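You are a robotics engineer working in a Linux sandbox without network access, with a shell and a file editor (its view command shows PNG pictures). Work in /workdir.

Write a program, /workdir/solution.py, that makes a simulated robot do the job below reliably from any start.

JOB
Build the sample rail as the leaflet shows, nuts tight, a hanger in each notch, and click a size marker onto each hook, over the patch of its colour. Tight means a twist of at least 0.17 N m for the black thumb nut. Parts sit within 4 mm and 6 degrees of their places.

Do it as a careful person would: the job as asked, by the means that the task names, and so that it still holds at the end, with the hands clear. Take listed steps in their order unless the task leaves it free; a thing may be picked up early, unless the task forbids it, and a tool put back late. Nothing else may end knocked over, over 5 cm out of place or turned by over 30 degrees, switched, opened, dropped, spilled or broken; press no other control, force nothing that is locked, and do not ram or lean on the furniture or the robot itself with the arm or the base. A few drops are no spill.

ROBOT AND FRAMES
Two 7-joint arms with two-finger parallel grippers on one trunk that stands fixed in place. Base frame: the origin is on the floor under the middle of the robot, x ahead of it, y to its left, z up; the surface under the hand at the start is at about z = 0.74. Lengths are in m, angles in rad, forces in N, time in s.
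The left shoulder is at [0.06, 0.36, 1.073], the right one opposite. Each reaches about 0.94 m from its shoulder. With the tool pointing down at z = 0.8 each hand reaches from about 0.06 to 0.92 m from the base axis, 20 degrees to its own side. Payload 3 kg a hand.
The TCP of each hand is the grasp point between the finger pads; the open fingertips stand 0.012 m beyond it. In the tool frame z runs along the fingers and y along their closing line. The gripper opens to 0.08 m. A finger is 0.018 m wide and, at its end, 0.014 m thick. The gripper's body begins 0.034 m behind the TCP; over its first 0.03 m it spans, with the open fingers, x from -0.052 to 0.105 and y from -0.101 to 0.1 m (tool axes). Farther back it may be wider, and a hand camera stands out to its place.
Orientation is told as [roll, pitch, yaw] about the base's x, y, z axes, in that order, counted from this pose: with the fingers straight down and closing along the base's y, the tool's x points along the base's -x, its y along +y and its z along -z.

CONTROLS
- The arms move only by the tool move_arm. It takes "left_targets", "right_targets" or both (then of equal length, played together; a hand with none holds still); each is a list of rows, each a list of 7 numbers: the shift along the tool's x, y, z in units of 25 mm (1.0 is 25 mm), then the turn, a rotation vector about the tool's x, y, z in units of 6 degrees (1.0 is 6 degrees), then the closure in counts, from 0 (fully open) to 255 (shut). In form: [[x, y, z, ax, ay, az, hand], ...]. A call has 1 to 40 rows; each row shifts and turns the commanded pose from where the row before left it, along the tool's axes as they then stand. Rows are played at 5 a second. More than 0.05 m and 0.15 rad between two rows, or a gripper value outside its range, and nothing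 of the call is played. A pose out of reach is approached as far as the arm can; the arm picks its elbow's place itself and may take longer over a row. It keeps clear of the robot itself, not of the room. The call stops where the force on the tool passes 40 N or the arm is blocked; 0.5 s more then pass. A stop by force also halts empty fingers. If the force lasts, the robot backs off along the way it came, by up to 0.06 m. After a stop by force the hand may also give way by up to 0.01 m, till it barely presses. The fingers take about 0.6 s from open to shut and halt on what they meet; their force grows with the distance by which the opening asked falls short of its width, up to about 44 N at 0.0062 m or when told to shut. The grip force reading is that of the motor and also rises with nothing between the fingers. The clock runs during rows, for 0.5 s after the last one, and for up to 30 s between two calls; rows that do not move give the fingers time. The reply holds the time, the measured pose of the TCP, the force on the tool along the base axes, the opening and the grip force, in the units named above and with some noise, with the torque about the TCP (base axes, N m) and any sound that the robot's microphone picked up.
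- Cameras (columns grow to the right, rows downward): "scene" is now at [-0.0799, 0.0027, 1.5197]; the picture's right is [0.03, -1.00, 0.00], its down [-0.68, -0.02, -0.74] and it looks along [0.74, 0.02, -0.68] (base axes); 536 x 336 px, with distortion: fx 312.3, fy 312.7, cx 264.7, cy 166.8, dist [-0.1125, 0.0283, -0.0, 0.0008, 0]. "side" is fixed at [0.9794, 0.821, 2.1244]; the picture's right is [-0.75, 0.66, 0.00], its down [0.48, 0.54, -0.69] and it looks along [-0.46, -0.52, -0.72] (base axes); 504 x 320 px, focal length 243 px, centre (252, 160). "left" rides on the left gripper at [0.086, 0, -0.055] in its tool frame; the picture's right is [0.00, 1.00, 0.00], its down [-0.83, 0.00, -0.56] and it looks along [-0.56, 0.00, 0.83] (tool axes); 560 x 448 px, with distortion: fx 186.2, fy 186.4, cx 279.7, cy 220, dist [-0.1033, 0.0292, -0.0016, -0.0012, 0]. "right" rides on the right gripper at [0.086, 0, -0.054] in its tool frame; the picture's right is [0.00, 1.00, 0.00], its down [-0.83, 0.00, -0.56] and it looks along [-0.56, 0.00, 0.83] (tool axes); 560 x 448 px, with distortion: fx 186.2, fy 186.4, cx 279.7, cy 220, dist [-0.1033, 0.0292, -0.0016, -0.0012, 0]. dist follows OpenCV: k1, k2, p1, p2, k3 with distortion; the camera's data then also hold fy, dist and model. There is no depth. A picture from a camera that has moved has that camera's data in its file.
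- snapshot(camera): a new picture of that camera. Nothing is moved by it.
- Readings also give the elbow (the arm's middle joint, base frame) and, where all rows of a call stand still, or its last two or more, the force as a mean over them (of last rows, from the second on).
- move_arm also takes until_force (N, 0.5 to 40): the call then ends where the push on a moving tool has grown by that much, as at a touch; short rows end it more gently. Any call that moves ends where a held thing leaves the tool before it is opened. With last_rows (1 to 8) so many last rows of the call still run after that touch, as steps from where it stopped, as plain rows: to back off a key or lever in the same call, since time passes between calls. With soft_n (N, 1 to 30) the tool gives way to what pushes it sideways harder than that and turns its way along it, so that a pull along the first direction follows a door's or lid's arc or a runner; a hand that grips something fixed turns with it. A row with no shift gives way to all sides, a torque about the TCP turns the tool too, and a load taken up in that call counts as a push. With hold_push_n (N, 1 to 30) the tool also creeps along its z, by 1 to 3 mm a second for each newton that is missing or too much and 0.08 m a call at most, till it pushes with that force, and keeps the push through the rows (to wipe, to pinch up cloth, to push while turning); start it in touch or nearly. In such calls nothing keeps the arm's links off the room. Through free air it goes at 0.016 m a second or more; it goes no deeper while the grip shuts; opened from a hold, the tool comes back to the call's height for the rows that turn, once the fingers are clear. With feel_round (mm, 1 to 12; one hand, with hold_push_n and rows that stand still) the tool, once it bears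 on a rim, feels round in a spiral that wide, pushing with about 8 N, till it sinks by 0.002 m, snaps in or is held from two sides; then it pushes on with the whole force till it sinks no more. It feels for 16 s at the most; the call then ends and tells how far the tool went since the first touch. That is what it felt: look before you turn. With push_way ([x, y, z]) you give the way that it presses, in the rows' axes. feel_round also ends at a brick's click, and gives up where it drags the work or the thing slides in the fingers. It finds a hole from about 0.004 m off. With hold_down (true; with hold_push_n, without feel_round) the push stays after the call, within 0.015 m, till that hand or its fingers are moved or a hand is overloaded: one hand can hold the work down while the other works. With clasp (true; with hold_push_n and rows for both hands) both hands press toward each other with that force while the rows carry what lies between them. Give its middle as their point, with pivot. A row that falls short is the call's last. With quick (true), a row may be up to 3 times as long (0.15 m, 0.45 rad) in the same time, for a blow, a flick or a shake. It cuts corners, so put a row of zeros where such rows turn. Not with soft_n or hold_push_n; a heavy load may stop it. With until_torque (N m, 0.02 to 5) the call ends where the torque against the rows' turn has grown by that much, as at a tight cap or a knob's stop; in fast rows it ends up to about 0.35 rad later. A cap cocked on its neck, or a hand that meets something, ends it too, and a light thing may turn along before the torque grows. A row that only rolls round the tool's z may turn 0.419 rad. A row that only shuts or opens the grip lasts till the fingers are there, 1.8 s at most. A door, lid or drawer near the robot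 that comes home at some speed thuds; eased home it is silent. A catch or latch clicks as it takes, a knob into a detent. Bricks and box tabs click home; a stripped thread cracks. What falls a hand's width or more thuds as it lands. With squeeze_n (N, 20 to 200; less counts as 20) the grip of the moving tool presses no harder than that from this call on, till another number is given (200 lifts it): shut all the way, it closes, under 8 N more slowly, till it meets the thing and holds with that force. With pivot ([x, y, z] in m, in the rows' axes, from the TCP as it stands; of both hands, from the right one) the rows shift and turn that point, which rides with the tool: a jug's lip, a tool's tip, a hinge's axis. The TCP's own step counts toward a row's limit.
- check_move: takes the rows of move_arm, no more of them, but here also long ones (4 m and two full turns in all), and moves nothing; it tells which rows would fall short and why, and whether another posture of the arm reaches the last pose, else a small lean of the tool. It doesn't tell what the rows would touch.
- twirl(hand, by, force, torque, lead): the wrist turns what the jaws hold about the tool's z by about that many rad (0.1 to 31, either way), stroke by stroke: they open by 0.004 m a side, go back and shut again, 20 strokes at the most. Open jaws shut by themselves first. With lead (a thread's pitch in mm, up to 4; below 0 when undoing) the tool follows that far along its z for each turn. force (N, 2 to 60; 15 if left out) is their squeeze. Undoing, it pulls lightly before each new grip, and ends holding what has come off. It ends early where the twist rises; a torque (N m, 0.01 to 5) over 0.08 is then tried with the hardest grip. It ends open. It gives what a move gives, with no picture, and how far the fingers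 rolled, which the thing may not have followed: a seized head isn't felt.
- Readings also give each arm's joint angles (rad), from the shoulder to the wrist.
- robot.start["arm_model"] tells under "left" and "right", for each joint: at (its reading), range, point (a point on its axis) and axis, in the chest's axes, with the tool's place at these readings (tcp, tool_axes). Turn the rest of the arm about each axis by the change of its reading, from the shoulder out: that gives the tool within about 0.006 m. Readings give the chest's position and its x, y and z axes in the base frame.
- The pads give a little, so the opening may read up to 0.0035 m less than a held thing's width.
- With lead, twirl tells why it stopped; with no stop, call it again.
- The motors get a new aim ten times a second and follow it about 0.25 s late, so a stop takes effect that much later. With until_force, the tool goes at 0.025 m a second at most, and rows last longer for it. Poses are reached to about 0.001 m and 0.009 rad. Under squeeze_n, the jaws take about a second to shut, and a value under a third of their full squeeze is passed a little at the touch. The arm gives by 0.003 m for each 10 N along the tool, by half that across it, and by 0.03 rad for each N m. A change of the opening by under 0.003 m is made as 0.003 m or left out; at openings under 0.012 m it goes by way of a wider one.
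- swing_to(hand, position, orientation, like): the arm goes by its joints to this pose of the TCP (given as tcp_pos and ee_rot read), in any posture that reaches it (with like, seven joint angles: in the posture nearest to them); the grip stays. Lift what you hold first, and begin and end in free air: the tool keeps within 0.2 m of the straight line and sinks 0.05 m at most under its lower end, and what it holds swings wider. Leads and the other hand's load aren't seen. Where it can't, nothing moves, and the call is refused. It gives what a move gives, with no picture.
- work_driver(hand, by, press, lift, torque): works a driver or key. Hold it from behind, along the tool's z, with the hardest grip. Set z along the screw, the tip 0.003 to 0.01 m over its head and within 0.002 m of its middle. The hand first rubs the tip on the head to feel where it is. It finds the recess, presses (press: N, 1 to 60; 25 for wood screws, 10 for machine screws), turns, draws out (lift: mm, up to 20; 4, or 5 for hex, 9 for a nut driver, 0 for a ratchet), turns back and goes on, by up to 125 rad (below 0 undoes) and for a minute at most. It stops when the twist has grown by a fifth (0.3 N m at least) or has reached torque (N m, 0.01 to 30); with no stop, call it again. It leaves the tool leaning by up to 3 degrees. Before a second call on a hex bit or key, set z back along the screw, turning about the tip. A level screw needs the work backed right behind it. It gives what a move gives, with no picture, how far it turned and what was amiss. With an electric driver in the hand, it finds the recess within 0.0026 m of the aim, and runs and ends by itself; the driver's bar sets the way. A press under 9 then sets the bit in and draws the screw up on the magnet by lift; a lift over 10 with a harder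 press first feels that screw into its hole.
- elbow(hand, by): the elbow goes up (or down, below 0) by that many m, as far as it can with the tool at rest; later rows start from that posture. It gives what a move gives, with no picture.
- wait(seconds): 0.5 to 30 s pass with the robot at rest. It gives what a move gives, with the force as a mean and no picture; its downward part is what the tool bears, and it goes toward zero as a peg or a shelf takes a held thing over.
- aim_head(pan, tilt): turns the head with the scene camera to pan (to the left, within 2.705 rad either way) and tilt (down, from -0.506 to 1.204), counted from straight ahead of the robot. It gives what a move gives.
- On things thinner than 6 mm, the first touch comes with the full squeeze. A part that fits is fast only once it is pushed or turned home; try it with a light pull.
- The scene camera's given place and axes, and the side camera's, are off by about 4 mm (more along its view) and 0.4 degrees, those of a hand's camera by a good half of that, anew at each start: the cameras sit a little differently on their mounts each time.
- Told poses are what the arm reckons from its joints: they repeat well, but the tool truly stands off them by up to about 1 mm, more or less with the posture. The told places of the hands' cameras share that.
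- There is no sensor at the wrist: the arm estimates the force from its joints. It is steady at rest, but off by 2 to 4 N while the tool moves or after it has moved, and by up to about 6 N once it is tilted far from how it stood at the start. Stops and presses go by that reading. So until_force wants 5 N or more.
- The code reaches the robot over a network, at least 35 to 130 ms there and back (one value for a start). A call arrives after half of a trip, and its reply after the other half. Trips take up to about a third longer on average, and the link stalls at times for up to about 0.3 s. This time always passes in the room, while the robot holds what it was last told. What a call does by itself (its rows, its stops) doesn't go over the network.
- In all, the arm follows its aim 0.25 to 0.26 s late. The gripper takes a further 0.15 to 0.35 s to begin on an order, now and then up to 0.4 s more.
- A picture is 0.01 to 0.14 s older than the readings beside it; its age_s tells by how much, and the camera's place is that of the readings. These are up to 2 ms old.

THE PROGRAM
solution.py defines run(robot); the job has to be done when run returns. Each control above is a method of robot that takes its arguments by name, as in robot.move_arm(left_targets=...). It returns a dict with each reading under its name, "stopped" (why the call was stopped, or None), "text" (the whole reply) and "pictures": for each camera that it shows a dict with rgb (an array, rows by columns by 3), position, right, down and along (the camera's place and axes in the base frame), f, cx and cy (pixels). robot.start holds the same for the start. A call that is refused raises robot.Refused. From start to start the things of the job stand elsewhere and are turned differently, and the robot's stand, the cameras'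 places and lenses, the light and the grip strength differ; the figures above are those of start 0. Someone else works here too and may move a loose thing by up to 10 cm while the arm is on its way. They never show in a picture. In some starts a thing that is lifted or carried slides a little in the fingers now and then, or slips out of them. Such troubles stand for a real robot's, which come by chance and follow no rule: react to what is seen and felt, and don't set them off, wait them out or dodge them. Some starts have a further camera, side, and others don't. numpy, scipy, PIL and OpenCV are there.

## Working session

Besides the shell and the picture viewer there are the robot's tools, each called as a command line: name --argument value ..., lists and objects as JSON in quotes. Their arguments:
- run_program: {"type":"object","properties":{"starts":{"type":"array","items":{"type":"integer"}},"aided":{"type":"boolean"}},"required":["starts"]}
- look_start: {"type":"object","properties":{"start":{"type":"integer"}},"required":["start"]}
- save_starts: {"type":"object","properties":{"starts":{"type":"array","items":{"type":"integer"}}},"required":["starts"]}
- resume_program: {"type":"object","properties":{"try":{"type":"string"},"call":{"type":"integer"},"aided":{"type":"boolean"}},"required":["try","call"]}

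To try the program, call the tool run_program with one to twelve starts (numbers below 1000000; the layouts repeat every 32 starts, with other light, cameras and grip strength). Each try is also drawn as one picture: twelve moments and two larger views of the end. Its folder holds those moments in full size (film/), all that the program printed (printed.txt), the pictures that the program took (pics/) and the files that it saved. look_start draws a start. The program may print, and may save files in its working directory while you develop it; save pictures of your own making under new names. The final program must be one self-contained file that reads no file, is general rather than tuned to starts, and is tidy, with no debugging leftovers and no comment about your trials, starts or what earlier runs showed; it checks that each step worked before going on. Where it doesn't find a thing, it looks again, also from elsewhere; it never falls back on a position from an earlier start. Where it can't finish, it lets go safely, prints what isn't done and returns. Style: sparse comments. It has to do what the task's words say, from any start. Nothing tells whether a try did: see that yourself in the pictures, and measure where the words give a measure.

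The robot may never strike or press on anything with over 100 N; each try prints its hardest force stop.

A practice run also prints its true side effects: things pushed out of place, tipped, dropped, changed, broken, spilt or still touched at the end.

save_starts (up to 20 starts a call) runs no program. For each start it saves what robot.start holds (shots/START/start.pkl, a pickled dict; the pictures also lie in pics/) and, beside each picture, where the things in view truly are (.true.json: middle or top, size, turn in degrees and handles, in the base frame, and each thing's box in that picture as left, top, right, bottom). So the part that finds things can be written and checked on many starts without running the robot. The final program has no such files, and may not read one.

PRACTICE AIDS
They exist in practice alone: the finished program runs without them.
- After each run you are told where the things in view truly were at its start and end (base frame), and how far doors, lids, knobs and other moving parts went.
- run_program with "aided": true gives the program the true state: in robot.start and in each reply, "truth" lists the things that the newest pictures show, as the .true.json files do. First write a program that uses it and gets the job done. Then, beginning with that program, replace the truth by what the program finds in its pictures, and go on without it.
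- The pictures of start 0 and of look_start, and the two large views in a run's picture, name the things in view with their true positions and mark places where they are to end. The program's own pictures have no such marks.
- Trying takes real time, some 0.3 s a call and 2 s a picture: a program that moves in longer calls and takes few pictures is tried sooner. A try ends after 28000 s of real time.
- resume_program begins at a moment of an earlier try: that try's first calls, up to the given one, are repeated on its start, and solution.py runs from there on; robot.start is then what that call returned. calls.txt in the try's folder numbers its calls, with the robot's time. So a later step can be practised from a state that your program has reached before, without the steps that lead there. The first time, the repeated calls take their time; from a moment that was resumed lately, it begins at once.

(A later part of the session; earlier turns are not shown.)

```bash
cd /workdir && sed -n 426,830p solution.py
```

```text
    """How a hand's camera sits off its told place, from the open finger pads in its picture."""
    still = dict(picture, position=lens[:3, 3], right=lens[:3, 0], down=lens[:3, 1], along=lens[:3, 2])
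    view = View(still)
    pad = np.percentile(view.colours(box((-4, 0, 4), (-48, -44, -40, 40, 44, 48), (-3, 3))[None] * MM).mean(2), 30)
    dimmed = View(dict(still, rgb=np.minimum(still['rgb'], 1.7 * pad + 12)))
    rough = [fit(PADS, frame(lens[:3, :3] @ offset * MM), [dimmed], 3, 0)[0] for offset in box((-3, 3), (-3, 3), (-9, 0, 9))]
    exact, _ = best_fit(PADS, rough, [view], 0.5, 0)
    return frame(-lens[:3, :3].T @ exact[:3, 3])


class Grid:
    """Square cells over a piece of the table."""

    def __init__(self, low, high, cell):
        self.low, self.cell = np.array(low, float), cell
        self.xy = np.stack(np.meshgrid(*(np.arange(a, b, cell) for a, b in zip(low, high)), indexing='ij'), -1)
        self.shape = self.xy.shape[:2]

    def at(self, z):
        return np.dstack([self.xy, np.full(self.shape, z)])

    def seen(self, view, z, others=()):
        points = self.at(z)[::4, ::4]
        seen = view.sees(points.reshape(-1, 3), others).reshape(points.shape[:2])
        return cv2.resize(seen.astype(np.float32), self.shape[::-1]) > 0.99

    def peaks(self, scores, apart, count):
        """The cells of the highest local maxima."""
        cells = np.argwhere((scores == ndimage.maximum_filter(scores, 2 * int(apart / self.cell) + 1)) & (scores > 0))
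        return [tuple(c) for c in cells[np.argsort(-scores[tuple(cells.T)])[:count]]]

    def merge(self, views, z, measure, others=()):
        """The mean of a measure over the views that show each cell."""
        points, seen = self.at(z), [self.seen(view, z, others) for view in views]
        return sum(s * measure(view, view.pixels(points)) for s, view in zip(seen, views)) / (sum(seen) + 0.3)

    def match(self, field, places, weights, yaws, count, spins=0):
        """Where weighted places (complex numbers) cover the most of a field, as poses at height 0."""
        spectrum, scores = fft.fft2(field), []
        for spin in np.exp(1j * np.asarray(yaws)):
            cells, stamp = np.round(places * spin / self.cell), np.zeros(self.shape, complex)
            np.add.at(stamp, (cells.real.astype(int) % self.shape[0], cells.imag.astype(int) % self.shape[1]),
                      weights * spin ** spins)
            scores.append(np.float32(fft.ifft2(spectrum * fft.fft2(stamp).conj()).real))
        best = np.argmax(scores, axis=0)
        return [flat(*self.xy[c], 0, yaws[best[c]]) for c in self.peaks(np.max(scores, axis=0), 12 * MM, count)]


def edge_field(view, uv):
    """Clearness and doubled direction of the edges in a resampled picture, as complex numbers."""
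    image = np.log(cv2.GaussianBlur(view.read(view.rgb, uv), (0, 0), 0.8) + 20)
    field = ((np.gradient(image, axis=0) + 1j * np.gradient(image, axis=1)) ** 2).sum(2)
    return field / (np.abs(field) + 0.08 ** 2)


def dark_field(view, uv):
    return np.log(110 / (view.read(view.rgb, uv).max(2) + 10))


def tint_field(tint):
    return lambda view, uv: view.read(view.mask(tint), uv)


def search_edges(shape, rest, views, grid, yaws, count, others=(), level=None, within=1):
    """Likely poses of a shape that lies as in `rest` but for its place and yaw, by the edges of its upper side."""
    points, along = apply(rest, shape.points), unit(shape.tangents @ rest[:3, :3].T)
    keep = (np.abs(along[:, 2]) < 0.7) & (((shape.normals @ rest[2, :3]).max(1) > 0.4) | ~shape.normals.any((1, 2)))
    level = np.median(points[keep, 2]) if level is None else level
    keep &= np.abs(points[:, 2] - level) < 4.5 * MM
    places, directions = points[keep, :2] @ [1, 1j], along[keep, :2] @ [1, 1j]
    field = grid.merge(views, level, edge_field, others) * within
    return [pose @ rest for pose in grid.match(field, places, -directions ** 2, np.asarray(yaws) * DEG, count, 2)]


def search_patch(field, grid, half, rim, yaws, count):
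    """Likely poses of a rectangle within which a field is high, and low on a rim around it."""
    places = Grid(-np.add(half, rim), np.add(half, rim), grid.cell).xy.reshape(-1, 2) + grid.cell / 2
    inside = (np.abs(places) < half).all(1)
    return grid.match(field, places @ [1, 1j], inside / inside.sum() - ~inside / (~inside).sum(), np.asarray(yaws) * DEG, count)


def search_space(core, views, images, grid, count):
    """Likely poses, in any attitude, of a thin thing whose core points fall where the images are high."""
    volume = np.dstack([sum(grid.seen(view, z) * view.read(image, view.pixels(grid.at(z))) for view, image in zip(views, images))
                        for z in TABLE + grid.cell * np.arange(60)])
    volume = np.pad(np.maximum(volume, -0.5), 1, constant_values=-0.5)
    corner, random = np.r_[grid.low, TABLE] - grid.cell, np.random.default_rng(0)
    seeds = corner + grid.cell * np.argwhere(volume >= 0.45 * volume.max())
    axes = Rotation.random(100000, random)
    core = core - (middle := core.mean(0))
    places = random.choice(seeds, len(axes)) - axes.apply(random.choice(core, len(axes)))
    for stage, size in enumerate(np.geomspace(3, 0.3, 24)):
        if stage % 6 == 0:
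            field = ndimage.gaussian_filter(ndimage.maximum_filter(volume, int(size) | 1), 0.6 * size)
        cells = (places[:, None] + core @ axes.as_matrix().transpose(0, 2, 1) - corner) / grid.cell + 0.5
        scores = field[tuple(np.clip(cells, 0, np.subtract(field.shape, 1)).astype(int).transpose(2, 0, 1))].mean(1)
        best = scores.reshape(-1, 8 if stage else 1).argmax(1) + np.arange(0, len(scores), 8 if stage else 1)
        best = best[np.argsort(-scores[best])[:int(2000 * 0.87 ** stage)]].repeat(8)
        jitter = size * random.normal(size=(len(best), 6)) * (np.arange(len(best)) % 8 > 0)[:, None]
        places, axes = places[best] + 2 * MM * jitter[:, :3], Rotation.from_rotvec(0.04 * jitter[:, 3:]) * axes[best]
    poses = []
    for pose in (frame(places[k], axes[k].as_matrix()) @ frame(-middle) for k in range(0, len(places), 8)):
        if all(np.abs(apply(pose, core) - apply(other, core)).max() > 15 * MM for other in poses):
            poses.append(pose)
    return poses[:count]


def score_of(found):
    return found[1]


def best_fit(shape, starts, views, shifts, turns, others=()):
    return max((fit(shape, start, views, shifts, turns, others=others, tries=40) for start in starts),
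               key=score_of, default=(None, 0.0))


def match_bar(shape, start, views, others, shifts=(4, 4, 1), turns=(0.5, 0.5, 1.5)):
    pose, score = fit(shape, start, views, shifts, turns, others=others, tries=40)
    return pose, (score + fit(shape.details(), pose, views, 0.3, 0, others=others, tries=4)[1]) / 2


def marker_guesses(colour, place, views):
    """Poses over `place` in which a marker's outline matches the blots of its colour: level ones, then leaning ones."""
    angles, middle = np.arange(24) * 15 * DEG, place + 10 * MM * Z
    ways, blots = np.array([np.cos(angles), np.sin(angles)]), []
    for view in views:
        centre, size = view.pixels(middle), view.focal[0] / np.linalg.norm(middle - view.eye) * MM
        labels, _ = ndimage.label(cv2.morphologyEx(view.mask(colour), cv2.MORPH_OPEN, np.ones((3, 3))))
        cells = np.argwhere(labels)[:, ::-1]
        ids, away = labels[labels > 0], np.linalg.norm(cells - centre, axis=1) / size
        cells = cells[np.isin(ids, ids[away < 12]) & (away < 40)]
        if len(cells) > (8 * size) ** 2 and view.sees(middle + MARKER.corners).all():
            blots.append((view, size, (cells @ ways).max(0) + 0.7))
    axes = Rotation.from_matrix([rot(Z * yaw) @ rot(a * 90 * DEG) for a in (Z, X, Y) for yaw in angles[:12]])
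    places, core = place + np.outer(np.abs(axes.as_matrix()[:, 2]) @ MARKER.half, Z), MARKER.corners - 1.5 * MM * np.sign(MARKER.corners)
    for leaning in (False, True) if blots else ():
        for k in range(8):
            arms = core @ axes.as_matrix().transpose(0, 2, 1)
            nudged = places[:, None] + arms + np.array([0 * arms, *(0 * arms + MM * a for a in np.eye(3)),
                                                        *(np.cross(0.05 * a, arms) for a in np.eye(3))])
            reach = np.concatenate([((view.pixels(nudged) @ ways).max(2) - edge) / size + 1 for view, size, edge in blots], 2)
            miss, rates = reach[0], (reach[1:] - reach[0]).transpose(1, 0, 2)
            weights = 1 / (1 + (miss / np.where(miss > 0, 1, 2) / max(1, 4 - k / 2)) ** 2)
            stiffness = np.diag([0.1, 0.1, *((0.5, 1, 1) if leaning else [1e6] * 3), 0.1])
            step = -np.linalg.solve((rates * weights[:, None]) @ rates.transpose(0, 2, 1) + stiffness,
                                    rates @ (weights * miss)[:, :, None])[:, :, 0]
            places, axes = places + MM * step[:, :3], Rotation.from_rotvec(0.05 * step[:, 3:]) * axes
        taken = []
        for k in np.argsort(np.minimum(np.abs(miss), 3).mean(1)):
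            if len(taken) < 4 and all(np.abs(np.diag(axes[k].as_matrix().T @ other)).min() < 0.97 for other in taken):
                taken.append(axes[k].as_matrix())
                yield frame(places[k], taken[-1]), leaning


def face_shades(pose, views, axis, sign):
    """For each view of a marker's face: its weight, how uneven its shade is, and how white its middle."""
    half = MARKER.corners.max(0)
    long, short = (k for k in range(3) if k != axis)
    points = np.zeros((11, 11, 3))
    points[..., axis] = sign * half[axis]
    points[..., long], points[..., short] = np.meshgrid(np.linspace(-0.6, 0.6, 11) * half[long],
                                                        np.linspace(-0.7, 0.7, 11) * half[short])
    points = apply(pose, points)
    for view in views:
        sight = view.eye - points[5, 5]
        facing = sign * pose[:3, axis] @ unit(sight)
        if facing > 0.25 and view.sees(points[5]).all():
            shade = view.colours(points)
            rim = max(np.median(shade[row], axis=0).sum() for row in (0, -1))
            uneven = np.std(signal.detrend(np.log(np.median(shade.sum(2), axis=1) + 1)))
            yield (facing * 0.12 / np.linalg.norm(sight)) ** 2, uneven / facing, np.percentile(shade[2:9].min(2), 90) * 3 / rim


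def fit_marker(colour, place, views, others=()):
    """A marker's pose with its slot along -z, how well it matches, and how clearly the slot's side shows."""
    found = []
    for guess, leaning in marker_guesses(colour, place, views):
        freedom = (1.3, 4) if leaning else ((1.3, 1.3, 0.7), (0.5, 0.5, 4))
        pose, score = fit(MARKER, guess, views, *freedom, others=others, tries=40)
        digits = [(weight, (white > 0.9) == (axis == 1)) for axis in range(3) for sign in (-1, 1)
                  for weight, _, white in face_shades(pose, views, axis, sign)]
        agree = sum(w * ok for w, ok in digits) / (sum(w for w, _ in digits) + 1e-6)
        slot = sum(-sign * weight * np.clip((uneven - 0.115) / 0.06, -1, 1) for sign in (-1, 1)
                   for weight, uneven, _ in face_shades(pose, views, 2, sign))
        found.append((score + 0.2 * (agree - 1) - 0.04 * leaning, pose if slot > 0 else pose @ turn(X, np.pi), abs(slot)))
    score, pose, slot = max(found, key=lambda f: f[0], default=(0.0, None, 0.0))
    return pose, score, slot


def nearest(views, place, others):
    return sorted((v for v in views if v.sees(place[None] + 8 * MM * Z, others)[0]), key=lambda v: np.linalg.norm(v.eye - place))[:3]


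def fit_nut(place, views, others=()):
    """A nut near `place`, on its hub, on its back or on edge; what isn't black gets no score."""
    level = [frame(place, rot(a * 18 * DEG)) for a in (0 * X, X, -X, Y, -Y)]
    on_edge = [flat(*place, yaw * DEG) @ turn(X, 90 * DEG) for yaw in range(0, 360, 30)]
    found = [best_fit(NUT, starts, views, 4.5, turns, others) for starts, turns in (
        (level, (6, 6, 0)), ([pose @ turn(X, np.pi) for pose in level], (6, 6, 0)), (on_edge, (0, 0, 10)))]
    pose, score = found[np.argmax([score * weight for (_, score), weight in zip(found, (1, 1.16, 0.95))])]
    body = apply(pose, ring(8, 2) * MM)[None]
    shades = [np.median(v.colours(body).max(2)) / np.percentile(v.rgb.max(2), 75) for v in nearest(views, pose[:3, 3], others)]
    return pose, score * (np.median(shades or 1) < 0.55)


def fit_hanger(slot, views):
    """A hanger that stands on its bar somewhere along a slot of the rack, upright or leaning."""
    best = None, 0.0
    for pose in (slot @ shift(along * MM) for along in (0, 20, -20, 40, -40, 60, -60)):
        best = max(fit(HANGER, pose, views, (3, 1.5, 0.5), (5, 0, 1), pose @ shift(z=-HANGER_DROP)), best, key=score_of)
        if not 0.27 < best[1] < 0.57:
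            break
    return best


# ---------------------------------------------------------------- arms

STRETCHED, WRIST_ROLL, BENT_BACK = 0.5, 2.3, -0.35
OPEN = 80 * MM


class Chain:
    """An arm's joints, for telling which tool poses it reaches and where its links then lie."""

    def __init__(self, model, chest):
        self.zero = np.array(model['at'])
        self.low, self.high = np.array(model['range']).T
        self.low[3:6], self.high[4] = (STRETCHED, -WRIST_ROLL, BENT_BACK), WRIST_ROLL
        self.points = apply(chest, model['point'])
        self.axes = unit(model['axis']) @ chest[:3, :3].T
        self.tool = chest @ frame(model['tcp'], np.array(model['tool_axes']).T)
        self.shoulder = self.points[0]

    def forward(self, angles):
        """Tool poses, joint points and joint axes for rows of joint angles."""
        poses = np.tile(np.eye(4), (len(angles), 1, 1))
        points, axes = np.zeros((2, len(angles), 7, 3))
        for k, (point, axis) in enumerate(zip(self.points, self.axes)):
            points[:, k], axes[:, k] = poses[:, :3, :3] @ point + poses[:, :3, 3], poses[:, :3, :3] @ axis
            joint = np.tile(np.eye(4), (len(angles), 1, 1))
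            joint[:, :3, :3] = Rotation.from_rotvec(np.outer(angles[:, k] - self.zero[k], axis)).as_matrix()
            joint[:, :3, 3] = point - joint[:, :3, :3] @ point
            poses = poses @ joint
        return poses @ self.tool, points, axes

    def solve(self, goals):
        """For each goal: the least room (rad) left to a joint, the angles, the forearm's pose."""
        goals = np.reshape(goals, (-1, 4, 4))
        angles = np.tile(np.r_[0, 0.5, 0, 1.5, 0, 1.1, 0], (len(goals), 1))
        angles[:, 0] = np.arctan2(*(goals[:, 1::-1, 3] - self.shoulder[1::-1]).T) * self.axes[0, 2]
        for k in range(24):
            poses, points, axes = self.forward(angles)
            twist = Rotation.from_matrix(goals[:, :3, :3] @ poses[:, :3, :3].transpose(0, 2, 1)).as_rotvec()
            if k == 0:
                angles[:, 6] += (twist * axes[:, 6]).sum(1)
                continue
            miss = np.c_[goals[:, :3, 3] - poses[:, :3, 3], 0.3 * twist]
            rates = np.concatenate([np.cross(axes, poses[:, None, :3, 3] - points), 0.3 * axes], 2)
            drift = -0.3 * (k < 16) * angles * [0, 0, 1, 0, 0.2, 0, 0]
            rest = miss - (drift[:, None] @ rates)[:, 0]
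            pull = np.linalg.solve(rates.transpose(0, 2, 1) @ rates + 2e-4 * np.eye(6), rest[:, :, None])
            change = drift + (rates @ pull)[:, :, 0]
            angles += change / np.maximum(np.abs(change).max(1, keepdims=True) / 0.4, 1)
            angles[:, 3] = np.maximum(angles[:, 3], STRETCHED)
        middle = (self.low + self.high) / 2
        angles = middle + wrap(angles - middle)
        room = np.minimum(angles - self.low, self.high - angles).min(1) - 50 * np.linalg.norm(miss, axis=1)
        return room, angles, self.forearms(angles)

    def forearms(self, angles):
        """Poses at the wrist, with y toward the side that it bulges to and z toward the elbow."""
        _, points, axes = self.forward(angles)
        inward = axes[:, 5] * -np.sign(self.shoulder[1] * self.axes[5, 1])
        back = axes[:, 4] * np.sign(self.axes[4] @ (self.points[3] - self.points[4]))
        return [frame(p, np.c_[np.cross(y, z), y, z]) for p, y, z in zip(points[:, 5], inward, back)]


class Arm:
    """One arm with its gripper and camera.

    `aim` is the pose that it was last told, `hold` the pose of the held thing in the tool's frame.
    """

    def __init__(self, body, side):
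        self.body, self.side = body, side
        start = body.robot.start
        self.chain = Chain(start['arm_model'][side], frame(start['chest position'], np.array(start['chest axes']).T))
        self.aim, self.opening, self.grip, self.hold, self.held_gap = self.pose, OPEN, None, None, None
        picture = start['pictures'][side]
        self.lens = inv(self.pose) @ View(picture).told
        self.mount = camera_mount(picture, self.lens)

    def reading(self, name):
        return np.array(self.body.readings[f'{self.side}_{name}'], float)

    @property
    def pose(self):
        return frame(self.reading('tcp_pos'), Rotation.from_euler('xyz', self.reading('ee_rot')).as_matrix() @ TOOL_DOWN)

    @property
    def gap(self):
        return float(self.reading('finger_gap'))

    @property
    def held(self):
        return self.grip and self.grip.thing

    @property
    def other(self):
        return next(arm for arm in self.body.arms if arm is not self)

    @property
    def outward(self):
        return np.sign(self.chain.shoulder[1])

    def pieces(self, pose):
        if self.held:
            return gripper(pose, self.grip.width) + [(self.held.shape, pose @ self.hold)]
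        return gripper(pose, self.opening)

    def range_to(self, point):
        return np.linalg.norm((point - self.chain.shoulder)[:2])

    def look(self):
        view = View(self.body.snapshot(self.side), self.mount)
        view.tool = view.told @ inv(self.lens)
        view.blocks = gripper(view.tool, self.gap)[:-1]
        return view

    def middle_spin(self, place):
        """The tool's turn at a place when the wrist is in the middle of its travel."""
        return heading(place - self.chain.shoulder) - self.outward * 45 * DEG

    def lean_and_spin(self, pose):
        """A pose's tilt from upright and its turn about the tool, counted within the wrist's travel."""
        lean, middle = aligning(-Z, pose[:3, 2]), self.middle_spin(pose[:3, 3])
        return rotvec(lean), middle + wrap(heading(lean.T @ -pose[:3, 0]) - middle)

    def way(self, start, goal, step, swing):
        (lean, spin), (end_lean, end_spin) = self.lean_and_spin(start), self.lean_and_spin(goal)
        angle = np.linalg.norm(end_lean - lean) + abs(end_spin - spin)
        count = max(1, int(np.ceil(max(distance(start, goal) / step, angle / swing))))
        return [frame(start[:3, 3] + t * (goal[:3, 3] - start[:3, 3]),
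                      rot(lean + t * (end_lean - lean)) @ rot(Z * (spin + t * (end_spin - spin))) @ TOOL_DOWN)
                for t in np.arange(1, count + 1) / count]

    def play(self, poses, **options):
        """Sends the tool through these poses, one a row. Returns why it was stopped, if it was."""
        steps = [inv(a) @ b for a, b in zip([self.aim, *poses], poses)]
        closure = round(255 * (1 - self.opening / OPEN))
        rows = [[*map(float, s[:3, 3] / 0.025), *map(float, rotvec(s) / (6 * DEG)), closure] for s in steps]
        self.aim = poses[-1]
        for k in range(0, len(rows), 40):
            reply = self.body.call('move_arm', **{f'{self.side}_targets': rows[k:k + 40]}, **options)
            if reply['stopped'] or 'out of reach' in reply['text']:
                self.aim = self.pose
                return reply['stopped'] or 'out of reach'
        return None

    def move(self, *goals, step=48 * MM, swing=0.145, rest=0, **options):
        poses = []
        for start, goal in zip([self.aim, *goals], goals):
            sinks = start[2, 3] - goal[2, 3] > 0.3 * distance(start, goal)
            poses += poses[-1:] + self.way(start, goal, min(step, 25 * MM) if sinks else step, swing)
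        return self.play(poses + poses[-1:] * rest, **options)

    def settle(self, goal, within=0.4 * MM):
        """Takes out what is left between the tool and a goal in free air."""
        for _ in range(3):
            self.aim = self.pose
            if distance(self.aim, goal) < within and np.linalg.norm(rotvec(inv(self.aim) @ goal)) < 0.008:
                return
            self.move(goal, step=10 * MM)
        self.aim = self.pose

    def open(self, gap=OPEN, **options):
        self.opening = float(gap)
        return self.play([self.aim] * 2, **options)


class Body:
    """The robot with its latest readings."""

    def __init__(self, robot):
        self.robot, self.readings = robot, dict(robot.start)
        self.arms = [Arm(self, 'left'), Arm(self, 'right')]
        self.heard = ''

    def call(self, name, **arguments):
        try:
            reply = getattr(self.robot, name)(**arguments)
        except self.robot.Refused as refusal:
            raise Trouble(f'{name} was refused: {refusal}') from refusal
        self.readings.update(reply)
        self.heard += ''.join(line for line in reply['text'].splitlines() if line.startswith('heard'))
        return reply

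    def snapshot(self, camera):
        return self.call('snapshot', camera=camera)['pictures'][camera]

    def nearer_arm(self, point):
        return min(self.arms, key=lambda arm: arm.range_to(point))


# ---------------------------------------------------------------- the scene
```

```bash
cd /workdir && sed -n 830,1330p solution.py
```

```text
# ---------------------------------------------------------------- the scene

LYING = {POST: [turn(Y, angle * DEG) for angle in (90, -90)], RAIL: [turn(X, angle * DEG) for angle in (0, 90, 180, 270)]}
FIT_NEEDED = 0.42
PARTS = dict(post=2, rail=1, nut=2, hanger=6, **dict.fromkeys(COLOURS, 1))


class Thing:
    def __init__(self, name, shape, pose, built=False):
        self.name, self.shape, self.pose, self.built = name, shape, pose, built
        self.certainty, self.home = 1.0, pose

    @property
    def centre(self):
        return apply(self.pose, self.shape.middle)

    @property
    def stands(self):
        return self.pose[2, 2] > 0.95 and self.centre[2] < TABLE + 0.08

    @property
    def toppled(self):
        """Its pose when turned about its middle to rest on the nearest side."""
        pose = self.pose @ turn(Z, heading(self.pose[2]) * (self.shape is NUT))
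        up = max([*pose[:3, :3].T, *-pose[:3, :3].T], key=lambda axis: axis[2])
        return turned_about(self.centre, aligning(up, Z), self.pose)

    def away(self, points):
        """How far points lie outside the rectangle that the thing covers."""
        return (np.abs(apply(inv(self.pose), points) - self.shape.middle) - self.shape.half)[..., :2].max(-1)


def bounds(pieces):
    corners = [apply(pose, shape.corners) for shape, pose in pieces]
    return np.reshape([(c.min(0), c.max(0)) for c in corners], (-1, 2, 3))


def clearance(pieces, others, enough=25 * MM):
    """How far these (shape, pose) pieces keep from the others and from the table."""
    own, theirs = bounds(pieces), bounds(others)
    least = min(enough, own[:, 0, 2].min() - TABLE)
    apart = np.maximum(own[:, None, 0] - theirs[:, 1], theirs[:, 0] - own[:, None, 1]).max(2)
    for i, j in np.argwhere(apart < least):
        (shape, pose), (other, place) = pieces[i], others[j]
        between = inv(place) @ pose
        least = min(other.least_gap(apply(between, shape.points), least),
                    shape.least_gap(apply(inv(between), other.points), least))
    return least


class Scene:
    """What is known to be on the table. `expected` is the part that is being built, as it is to sit."""

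    def __init__(self):
        self.things, self.front, self.patches, self.expected = [], None, None, None
        self.grid = Grid((0.45, -0.72), (1.1, 0.72), 3 * MM)

    def loose(self, name):
        return [t for t in self.things if t.name == name and not t.built]

    def lacks(self, name):
        return PARTS[name] - sum(t.name == name for t in self.things)

    def the(self, name):
        for thing in self.things:
            if thing.name == name:
                return thing
        raise Trouble(f'the {name} is not to be seen')

    @property
    def surface(self):
        """The cells between the table's front edge and the things at its back."""
        cells = self.grid.at(TABLE)
        behind = (cells[..., 0] > self.the('leaflet').pose[0, 3] - 20 * MM) & (cells[..., 1] > self.the('leaflet').pose[1, 3] - 0.22)
        return (cells[..., 0] > self.front + 8 * MM) & ~behind

    @property
    def slots(self):
        return [self.the('rack').pose @ shift(0, k * HANGER_PITCH, BOARD_TOP + HANGER_DROP) for k in np.arange(6) - 2.5]

    def others(self, *skip):
        return [(t.shape, t.pose) for t in self.things if t not in skip]

    def crowd(self, part):
        """The loose parts that leave no room for a finger beside this one."""
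        return [t for t in self.things if t.name in PARTS and not t.built and t is not part
                and clearance([(t.shape, shift(z=1) @ t.pose)], [(part.shape, shift(z=1) @ part.pose)]) < 20 * MM]

    def support(self, points):
        """The height above the table of what lies under each point."""
        return np.max([level * (self.the(name).away(points) < 0)
                       for name, level in (('board', BOARD_TOP), ('rack', BOARD_TOP), ('foot', PLATE_TOP))], axis=0)

    def elbow_room(self, point):
        """How far a place lies from everything tall."""
        tall = np.concatenate([apply(t.pose, t.shape.points[::9]) for t in self.things])
        return np.linalg.norm((tall[tall[:, 2] > TABLE + 0.06] - point)[:, :2], axis=1).min()

    def ground(self, point):
        return np.r_[point[:2], TABLE + self.support(point)]

    @staticmethod
    def laid(shape, pose, others):
        """A level bar's pose once it has come to rest on what lies under it."""
        centre, along, points = apply(pose, shape.solids[0].mean(0)), pose[:3, shape.half.argmax()], apply(pose, shape.points[::2])
        levels, slopes = np.arange(2, 41, 2) * MM, np.linspace(-0.4, 0.4, 161)
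        columns = points[:, None] * (1, 1, 0) + Z * (TABLE + levels[:, None] - 1 * MM)
        filled = [other.gap(apply(inv(place), columns)) < 0 for other, place in others if other in (BOARD, RACK, PEGS, FOOT, *LYING)]
        ground = TABLE + (levels * np.any(filled, axis=0)).max(1)
        lifts = (ground - points[:, 2] - np.outer(slopes, (points - centre) @ along)).max(1)
        best = np.argmin(lifts + 3 * MM * np.abs(slopes))
        return shift(z=lifts[best]) @ turned_about(centre, rot(np.cross(along, Z) * slopes[best]), pose)

    def note(self, name, shape, pose, score, needed=FIT_NEEDED):
        """Adds a thing if its fit is good and its place is not taken."""
        if score <= needed or clearance([(shape, shift(z=6 * MM) @ pose)], self.others()) < -4.5 * MM \
                or any(t.shape is shape and distance(t.pose, pose) < 10 * MM for t in self.things):
            return False
        self.things.append(Thing(name, shape, pose))
        return True

    def update(self, views, overview):
        """Finds all things anew but those that are built, which stay with the foot."""
        known = {t.name: t.pose for t in self.things}
        lay = {name: self.loose(name) for name in PARTS}
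        built, self.things = [t for t in self.things if t.built], []
        self.find_fixtures(views, overview, known)
        moved = self.the('foot').pose @ inv(known.get('foot', np.eye(4)))
        for thing in built:
            thing.pose = moved @ thing.pose
        self.things += built
        if self.expected:
            self.find_at_seat(self.expected, moved @ self.expected.pose, views)
        self.find_hangers(views)
        for name, shape in (('post', POST), ('rail', RAIL), ('post', POST)):  # a post may lie across the rail
            for _ in range(self.lacks(name)):
                self.find_bar(name, shape, views, lay[name])
        for colour in filter(self.lacks, COLOURS):
            self.find_marker(colour, views, lay[colour])
        if self.lacks('nut'):
            self.find_nuts(views, lay['nut'])

    def find_at_seat(self, part, seat, views):
        """The part that was being built may be in its seat, or the rail stuck on the tip of a stud."""
        starts = [seat] + [seat @ shift(z=STUD_LENGTH / 2) @ turn(Y, tilt * DEG) for tilt in (-5, 5) if part.shape is RAIL]
        pose, score = best_fit(part.shape, starts, views, 2, 1, self.others())
        if score > 0.5:
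            self.things.append(Thing(part.name, part.shape, pose))

    def find_fixtures(self, views, overview, known):
        on_table, grid = shift(z=TABLE), self.grid

        def find(name, shape, starts, shifts=(4, 4, 0), turns=(0, 0, 1.5), seen=views):
            pose, score = best_fit(shape, starts + ([known[name]] if name in known else []), seen, shifts, turns)
            if name in known:
                moved = np.abs(apply(pose, shape.corners) - apply(known[name], shape.corners)).max()
                if score < 0.3 or not 5 * MM < moved < 0.2:
                    pose, score = known[name], 1.0
            self.note(name, shape, pose, score, 0.3)

        find('foot', FOOT, search_edges(FOOT, on_table, views, grid, range(0, 360, 2), 3))
        foot = self.the('foot').pose
        behind = Grid((foot[0, 3] + 0.06, -0.5), (1.3, 0.5), grid.cell)
        find('leaflet', LEAFLET, search_edges(LEAFLET, on_table @ turn(Y, 29 * DEG), [overview, *views], behind,
                                              range(-20, 21, 2), 6, level=TABLE), (4, 25, 0), (0, 1, 1.5), [overview, *views])
        self.things.append(Thing('clutter', CLUTTER, frame(self.the('leaflet').pose[:3, 3])))
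        find('board', BOARD, search_edges(BOARD, on_table, views, grid, range(-44, 45, 2), 3, self.others()))
        wood = grid.merge(views, TABLE + BOARD_TOP, tint_field('wood'))
        wood *= self.the('board').away(grid.at(TABLE)) > 10 * MM
        find('rack', RACK, [on_table @ pose for pose in search_patch(ndimage.grey_closing(wood, 10), grid, RACK.half[:2],
                                                                   20 * MM, range(-44, 45, 2), 3)], (5, 5, 0), (0, 0, 2))
        self.things.append(Thing('pegs', PEGS, self.the('rack').pose))
        if self.front is None:
            self.find_front(views)
        if self.patches is None:
            votes = [[sum(view.shows(colour, place) for view in views) for colour in COLOURS] for place in apply(foot, PATCHES)]
            self.patches = [COLOURS[k] for k in linear_sum_assignment(votes, maximize=True)[1]]

    def find_front(self, views):
        """The table's front edge. It lies before whatever stands on the table."""
        self.front = min(apply(t.pose, t.shape.corners)[:, 0].min() for t in self.things if t.name != 'foot')
        grid = Grid((self.front - 0.2, -0.72), (self.front - 6 * MM, 0.72), self.grid.cell)
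        edge, score = best_fit(EDGE, search_edges(EDGE, shift(z=TABLE), views, grid, [0], 3), views, (3, 0, 0), (0, 0, 0.5))
        if score > FIT_NEEDED:
            self.front = apply(edge, EDGE.points)[:, 0].max()

    def find_hangers(self, views):
        found = sorted((fit_hanger(slot, views) for slot in self.slots), key=score_of, reverse=True)[:self.lacks('hanger')]
        for pose, score in found:
            if score < 0.45:
                pose, score = max((pose, score), self.fallen_hanger(views), key=score_of)
            if score > 0.33:
                self.things.append(Thing('hanger', HANGER, pose))

    def fallen_hanger(self, views):
        known = [(t.shape, t.pose) for t in self.things if t.shape in (HANGER, RAIL, POST, LEAFLET)]
        images = [(view.white_bars() - 0.4) * ~view.covered(known) for view in views]
        grid = Grid((self.front - 0.08, -0.6), (self.the('leaflet').pose[0, 3], 0.72), 4 * MM)
        starts = [pose @ turn(Z, flip) for pose in search_space(HANGER_CORE, views, images, grid, 3) for flip in (0, np.pi)]
        pose, score = best_fit(HANGER, starts, views, 3, 2, self.others())
        return pose, score * (score > FIT_NEEDED)

    def fit_bar(self, shape, pose, views, others):
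        """A post or the rail near a pose, whichever way it lies there."""
        middle = shape.solids[0].mean(0)
        place = flat(*apply(pose, middle), heading(pose[:3, shape.half.argmax()]))
        found = [match_bar(shape, self.laid(shape, place @ attitude @ frame(-middle), others), views, others)
                 for attitude in LYING[shape]]
        leaning = [match_bar(shape, start, views, others, 4, 3) for start in (pose, max(found, key=score_of)[0])]
        return max(found + [(pose, score - 0.06) for pose, score in leaning], key=score_of)

    def find_bar(self, name, shape, views, last_seen):
        def guesses():
            yield from (thing.pose for thing in last_seen)
            for level, zone, count in ((RIB_TOP, board < 5 * MM, 3), (0, inner & (np.minimum(board, foot) > 10 * MM), 3),
                                       (BOARD_TOP, inner, 10), (0, inner, 10), (RIB_TOP + 7 * MM, inner, 6)):
                for attitude in LYING[shape][:2]:
                    yield from search_edges(shape, resting(shape, attitude, level), views, self.grid, range(0, 180, 2), count,
                                            self.others(), within=zone)
            for near_miss, _ in sorted(found, key=score_of, reverse=True)[:3]:
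                yield from (frame(near_miss[:3, shape.half.argmax()] * along * MM) @ near_miss for along in (-12, 12, -24, 24))

        board, foot, rack = (self.the(fixture).away(self.grid.at(TABLE)) for fixture in ('board', 'foot', 'rack'))
        inner, found, tried = ndimage.binary_erosion(self.surface, iterations=5) & (rack > 0), [], []
        for guess in guesses():
            centre = apply(guess, shape.middle)
            if all(np.linalg.norm(centre - other) > 6 * MM for other in tried):
                tried.append(centre)
                found.append(self.fit_bar(shape, guess, views, self.others()))
                if self.note(name, shape, *found[-1], 0.54):
                    return
        any(self.note(name, shape, *f) for f in sorted(found, key=score_of, reverse=True))

    def blots(self, views, measure, count, within=1):
        """The places on the table or on what lies flat on it where a measure is high over a small spot."""
        field = self.grid.merge(views, TABLE + self.support(self.grid.at(TABLE)) + 9 * MM, measure, self.others())
        field -= ndimage.grey_opening(field, 15)
        places = [spot[:3, 3] for spot in search_patch(field * self.surface * within, self.grid, (9 * MM, 9 * MM), 15 * MM, [0], count)]
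        return [self.ground(place) + 8 * MM * Z for place in places]

    def find_marker(self, colour, views, last_seen):
        patch = apply(self.the('foot').pose, PATCHES[self.patches.index(colour)])
        places = self.blots(views, tint_field(colour), 3, np.linalg.norm(self.grid.xy - patch[:2], axis=2) > 0.02)
        for place in [thing.centre for thing in last_seen] + places + [patch + 8 * MM * Z]:
            pose, score, _ = fit_marker(colour, self.ground(place), nearest(views, place, self.others()), self.others())
            if self.note(colour, MARKER, pose, score, 0.55 if np.linalg.norm(place - patch) < 20 * MM else 0.25):
                return

    def find_nuts(self, views, last_seen):
        """Nuts show as dark blots, but on and next to the dark foot only by their rims."""
        places = [thing.centre for thing in last_seen] + self.blots(views, dark_field, 6)
        foot = self.the('foot').away(self.grid.at(TABLE))
        for level, zone in ((PLATE_TOP, foot < 0), (0, (foot > 0) & (foot < 0.05))):
            places += [pose[:3, 3] for pose in search_edges(NUT, resting(NUT, np.eye(4), level), views, self.grid, [0], 6,
                                                           self.others(), TABLE + level + 10 * MM, zone)]
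        found = [fit_nut(place, nearest(views, place, self.others()), self.others()) for place in places]
        for pose, score in sorted(found, key=score_of, reverse=True):
            if self.lacks('nut'):
                self.note('nut', NUT, pose, score)

    def refit(self, thing, views):
        """Measures a thing anew near its known pose. Returns how well it matches."""
        others = self.others(thing)
        if thing.name in COLOURS and not thing.built:
            pose, score, thing.certainty = fit_marker(thing.name, self.ground(thing.centre), views, others)
        elif thing.name == 'nut' and not thing.built:
            pose, score = fit_nut(thing.centre, views, others)
        elif thing.shape in LYING and not thing.built:
            pose, score = self.fit_bar(thing.shape, thing.pose, views, others)
        elif thing.name == 'hanger' and not (thing.built or thing.stands):
            pose, score = best_fit(HANGER, [thing.pose, thing.pose @ turn(Z, np.pi)], views, 3, 2, others)
        else:
            return self.refine(thing, views, 2)
        if score > 0.3:
            thing.pose = pose
            return self.refine(thing, views)
        return score

    def refine(self, thing, views, slack=1.0):
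        """Corrects a thing's pose within the freedom that its seat leaves it. Returns how well it matches."""
        start, axes, shifts, turns = thing.pose, None, (1.5, 1.5, 1), (1, 1, 1)
        if thing.name == 'foot':
            shifts, turns = (2, 2, 0), (0, 0, 1)
        elif thing.name == 'hanger' and thing.built:
            axes, shifts, turns = start, (1, 1, 0), (0.4, 0.4, 3)
        elif thing.name == 'hanger' and thing.stands:
            axes, shifts, turns = start @ shift(z=-HANGER_DROP), (1.5, 0.7, 0.2), (2.5, 0, 0.5)
        elif thing.name == 'post' and thing.built:
            axes, shifts, turns = start, (0.7, 0.7, 0.5), (0.5, 0.5, 1.5)
        elif thing.name == 'rail' and thing.built:
            axes, shifts, turns = start, (1, 1, 0.5), (0, 0, 0.3)
        elif thing.shape in (NUT, MARKER):
            turns = (3, 3, 3 * (thing.shape is MARKER))
        level = None if thing.built or thing.shape is HANGER else self.levelled(thing)
        if level is not None:
            start, shifts, turns = level, (*shifts[:2], 0), (0, 0, turns[2])
        pose, score = fit(thing.shape, start, views, np.multiply(shifts, slack), np.multiply(turns, slack), axes,
                          self.others(thing), 60, 0)
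        if score > 0.3:
            thing.pose = shift(z=max(TABLE - bounds([(thing.shape, pose)])[0, 0, 2], 0)) @ pose
        return score

    def upright_place(self, thing):
        """Where a thing that lay wrongly can be put down the right way up."""
        if thing.shape is HANGER:
            return max(self.slots, key=lambda slot: clearance([(HANGER, shift(z=0.03) @ slot)], self.others(thing), 0.04))
        level = bounds([(thing.shape, thing.home)])[0, 0, 2] - TABLE
        return flat(*apply(thing.home, thing.shape.middle)[:2], 0, heading(thing.home[:3, 0])) @ resting(thing.shape, np.eye(4), level)

    def levelled(self, thing):
        """The pose in which a thing lies flat on its support, if it nearly does."""
        pose, radius = thing.toppled, thing.shape.radius
        under = bounds([(thing.shape, pose)])[0, 0, 2] - TABLE
        level = self.support(thing.centre) * (thing.name != 'foot')
        if thing.shape in (POST, RAIL) and level and under > (level + RIB_TOP) / 2:
            level = RIB_TOP
        if np.linalg.norm(rotvec(inv(pose) @ thing.pose)) * radius < 2.2 * MM + 0.02 * radius and -6 * MM < under - level < 3 * MM:
            return shift(z=level - under) @ pose
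        return None


# ---------------------------------------------------------------- handling

PARK = (0.45, 0.5, 1.08)
SURVEYS = (((0.68, 0.38, 1.03), (0.66, 0.12, 1.02), (0.66, -0.08, 1.0), (0.69, -0.36, 1.0)),
           ((0.62, 0.28, 1.06), (0.56, 0.05, 1.0), (0.56, -0.2, 0.99), (0.76, -0.28, 0.99), (0.66, -0.48, 0.99)))
PECKS = np.array([(0, 0), (2, 0), (-2, 0), (0, 2), (0, -2), (3.5, 0), (-3.5, 0), (2, 2), (-2, -2), (2, -2), (-2, 2)]) * MM
HOVER = 45 * MM
TOUCH = 10


def on_fingertips(tool):
    """The tool pose shifted so that the shut fingers touch down at the origin."""
    tips = apply(tool, box((-9, 9), (-12, 12), (11.5,)) * MM)
    return frame(-tips[tips[:, 2] < tips[:, 2].min() + 0.1 * MM].mean(0)) @ tool


FINGERTIPS = [on_fingertips(tool_pose(0 * Z, way * DEG, lean * DEG) @ turn(Z, spin * DEG)) for lean in (0, 14, 27, 39, 50, 60)
              for way in range(0, 360, 30 if lean else 360) for spin in range(0, 360, 30)]


class Grip:
    """A way to take a thing: the pads shut along `axis` on `point`, with the fingertips `depth` past it.

    The hand comes from above, or from the thing's own direction `up`, and is tilted about the axis.
    With a `skew` the pads are not square to the thing, and turn it as they shut.
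    """

    def __init__(self, thing, point, axis, width, depth, tilt, cost=0.0, up=None, skew=0):
        self.thing, self.point, self.axis, self.width, self.depth = thing, point, axis, width, depth
        self.tilt, self.cost, self.up, self.skew = tilt * DEG, cost + abs(skew) / 4, up, skew * DEG
        self.span = width / np.cos(self.skew) + 20 * MM * abs(np.tan(self.skew))
        self.opening = max(self.span + 9 * MM, 20 * MM)

    @property
    def pose(self):
        across = self.thing.pose[:3, :3] @ self.axis
        if self.up is None:
            axes = rot(Z * (heading(across) - 90 * DEG + self.skew)) @ rot(X * np.clip(across[2], -10 * DEG, 10 * DEG))
        else:
            axes = self.thing.pose[:3, :3] @ np.c_[np.cross(self.axis, self.up), self.axis, self.up]
        rise = 12 * MM * np.cos(self.tilt) + 10 * MM * abs(np.sin(self.tilt)) - self.depth
        return frame(apply(self.thing.pose, self.point) + axes[:, 2] * rise, axes @ rot(Y * self.tilt) @ TOOL_DOWN)

    @property
    def fits(self):
        """Whether the open gripper keeps off the thing itself."""
        pieces, thing = gripper(shift(z=1) @ self.pose, self.opening), [(self.thing.shape, shift(z=1) @ self.thing.pose)]
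        return clearance(pieces[:2], thing) > -0.5 * MM and clearance(pieces[2:], thing) > 3 * MM

    def hold(self, tool):
        """The thing's pose in the tool's frame once the pads have shut on it."""
        hold = inv(tool) @ self.thing.pose
        point = apply(hold, self.point)
        return shift(y=-point[1]) @ turned_about(point, aligning(hold[:3, :3] @ self.axis, Y), hold)


class Worker:
    """Moves, looks, takes and sets down. `failed` lists the tool poses that led to trouble in this step."""

    def __init__(self, robot):
        self.body, self.scene = Body(robot), Scene()
        self.failed, self.bound_for = [], np.eye(4)

    def obstacles(self, arm, *skip):
        pieces, other = self.scene.others(arm.held, *skip), arm.other
        if other.held:
            pieces += gripper(other.aim, other.grip.width) + [(FOREARM, *other.chain.solve([other.aim])[2])]
        return pieces

    def awkwardness(self, arm, poses):
        """A cost for each tool pose, endless where the joints or the forearm have no room."""
        if not poses:
            return np.zeros(0)
        costs, obstacles = [], self.obstacles(arm)
        for pose, room, _, forearm in zip(poses, *arm.chain.solve(poses)):
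            free = clearance([(FOREARM, forearm)], obstacles, 40 * MM) if room > 0.04 and pose[2, 2] < 0.5 else 0
            twist = wrap(arm.lean_and_spin(pose)[1] - heading(pose[:3, 3] - arm.chain.shoulder))
            failures = sum(distance(pose, f) < 0.08 and np.linalg.norm(rotvec(inv(pose) @ f)) < 0.4 for f in self.failed)
            costs.append(3 * max(0.0, 1 - room / 0.35) ** 2 + 0.15 * twist ** 2 + (2 - free / (20 * MM)) ** 2 + 2 * failures
                         if free > 12 * MM else np.inf)
        return np.array(costs)

    def raised(self, arm, pose, height):
        """A pose lifted to a height, and drawn toward the shoulder as far as the reach demands."""
        if pose[2, 3] >= height:
            return pose
        inward = unit((arm.chain.shoulder - pose[:3, 3]) * (1, 1, 0))
        poses = [frame(inward * d + Z * (height - pose[2, 3])) @ pose for d in np.arange(0, 0.15, 0.015)]
        return poses[np.argmax(arm.chain.solve(poses)[0] > 0.04)]

    def lifted(self, arm, pose):
        return self.raised(arm, pose, pose[2, 3] + 25 * MM)

    def route(self, arm, goal):
        """The lowest way up, across and down on which the arm and its load keep clear, if there is one."""
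        obstacles = self.obstacles(arm)

        def room(pose, forearm):
            return clearance(arm.pieces(pose) + [(FOREARM, forearm)], obstacles)

        def clear(start, end, needed):
            poses = arm.way(start, end, np.clip(2 * needed, 7 * MM, 15 * MM), 0.1)
            reach, angles, forearms = arm.chain.solve([start, *poses])
            return reach.min() > min(reaches.min(), 0) - 0.3 and np.abs(np.diff(angles, axis=0)).max() < 1.5 \
                and all(room(*at) > needed for at in zip(poses, forearms[1:]))

        def way_out(pose, needed):
            steps = [pose, pose @ shift(z=-0.06), *(frame(rot(Z * k * 45 * DEG) @ X * d) @ pose for d in (0.06, 0.13) for k in range(8))]
            return next((s for s in steps if clear(s, self.raised(arm, s, 1.1), needed) and clear(pose, s, needed)), pose)

        reaches, _, ends = arm.chain.solve([arm.aim, goal])
        rooms = [room(*at) for at in zip((arm.aim, goal), ends)]
        if rooms[1] < -2 * MM:
            return None
        for margin, detour in ((15 * MM, False), (7 * MM, False), (7 * MM, True)):
            leaving, arriving = np.minimum(rooms, margin) - 2 * MM
            first, last = (way_out(arm.aim, leaving), way_out(goal, arriving)) if detour else (arm.aim, goal)
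            for height in np.r_[0, np.arange(min(first[2, 3], last[2, 3]) + 0.03, 1.25, 0.03)]:
                way = [arm.aim, first, self.raised(arm, first, height), self.raised(arm, last, height), last, goal]
                needs = (leaving, leaving, 15 * MM if height else max(min(leaving, arriving), 8 * MM), arriving, arriving)
                legs = [leg for leg in zip(way, way[1:], needs) if not np.allclose(*leg[:2])]
                if all(clear(*leg) for leg in sorted(legs, key=lambda leg: -leg[2])):
                    return [end for _, end, _ in legs] or [goal]
        return None

    def park(self, arm):
        place = np.multiply(PARK, (1, arm.outward, 1))
        if np.linalg.norm(arm.aim[:3, 3] - place) > 0.02:
            way = self.route(arm, tool_pose(place))
            if not way or arm.move(*way):
                back = arm.aim @ shift(z=-30 * MM)
                arm.move(back, self.raised(arm, back, 1.1), step=10 * MM)
                arm.move(tool_pose(place))
        wound_up = abs(arm.reading('joint angles')[2]) > 0.35
        if arm.pose[2, 3] > 1 and (wound_up or np.linalg.norm(arm.pose[:3, 3] - place) > 0.02):
            self.body.call('swing_to', hand=arm.side, position=list(place), orientation=[0, 0, 0], like=list(arm.chain.zero))
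            arm.aim = arm.pose

    def move(self, arm, *goals, **options):
        stopped = arm.move(*goals, **options)
        if stopped and (stopped != 'out of reach' or distance(arm.pose, goals[-1]) > 10 * MM):
            raise Trouble(f'the {arm.side} arm was stopped: {stopped}')

    def travel(self, arm, goal, rest=2):
        if not arm.other.held:
            self.park(arm.other)
        self.bound_for, way = goal, self.route(arm, goal)
        if not way:
            raise Trouble(f'there is no clear way for the {arm.side} arm')
        self.move(arm, *way, rest=rest)
        sag = arm.chain.forward(arm.chain.solve([goal])[1])[1][0, 3, 2] - arm.reading('elbow')[2]
        if sag > 15 * MM and not arm.held:
            self.body.call('elbow', hand=arm.side, by=float(sag))
            arm.move(arm.pose, rest=1)
        arm.aim = arm.pose

    def survey(self):
        """Finds everything on the table; looks again from elsewhere while a part is missing."""
        views = []
        for places in SURVEYS:
            for place in places:
                arm = self.body.nearer_arm(place)
                self.travel(arm, tool_pose(place))
                views.append(arm.look())
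            self.park(arm)
            try:
                self.scene.update(views, View(self.body.snapshot('scene')))
            except Trouble:
                if places is SURVEYS[-1]:
                    raise
                continue
            if not any(map(self.scene.lacks, PARTS)):
                return

    def look_at(self, arm, point, turned, back=55 * MM):
        """A free view of a point, with the camera swung by about `turned` degrees off the line from the shoulder."""
        def hidden(eye):
            return sum(shape.hides(apply(inv(pose), around), apply(inv(pose), eye), 0).mean()
                       for shape, pose in self.scene.others() if shape.gap(apply(inv(pose), point)) > 8 * MM)
```

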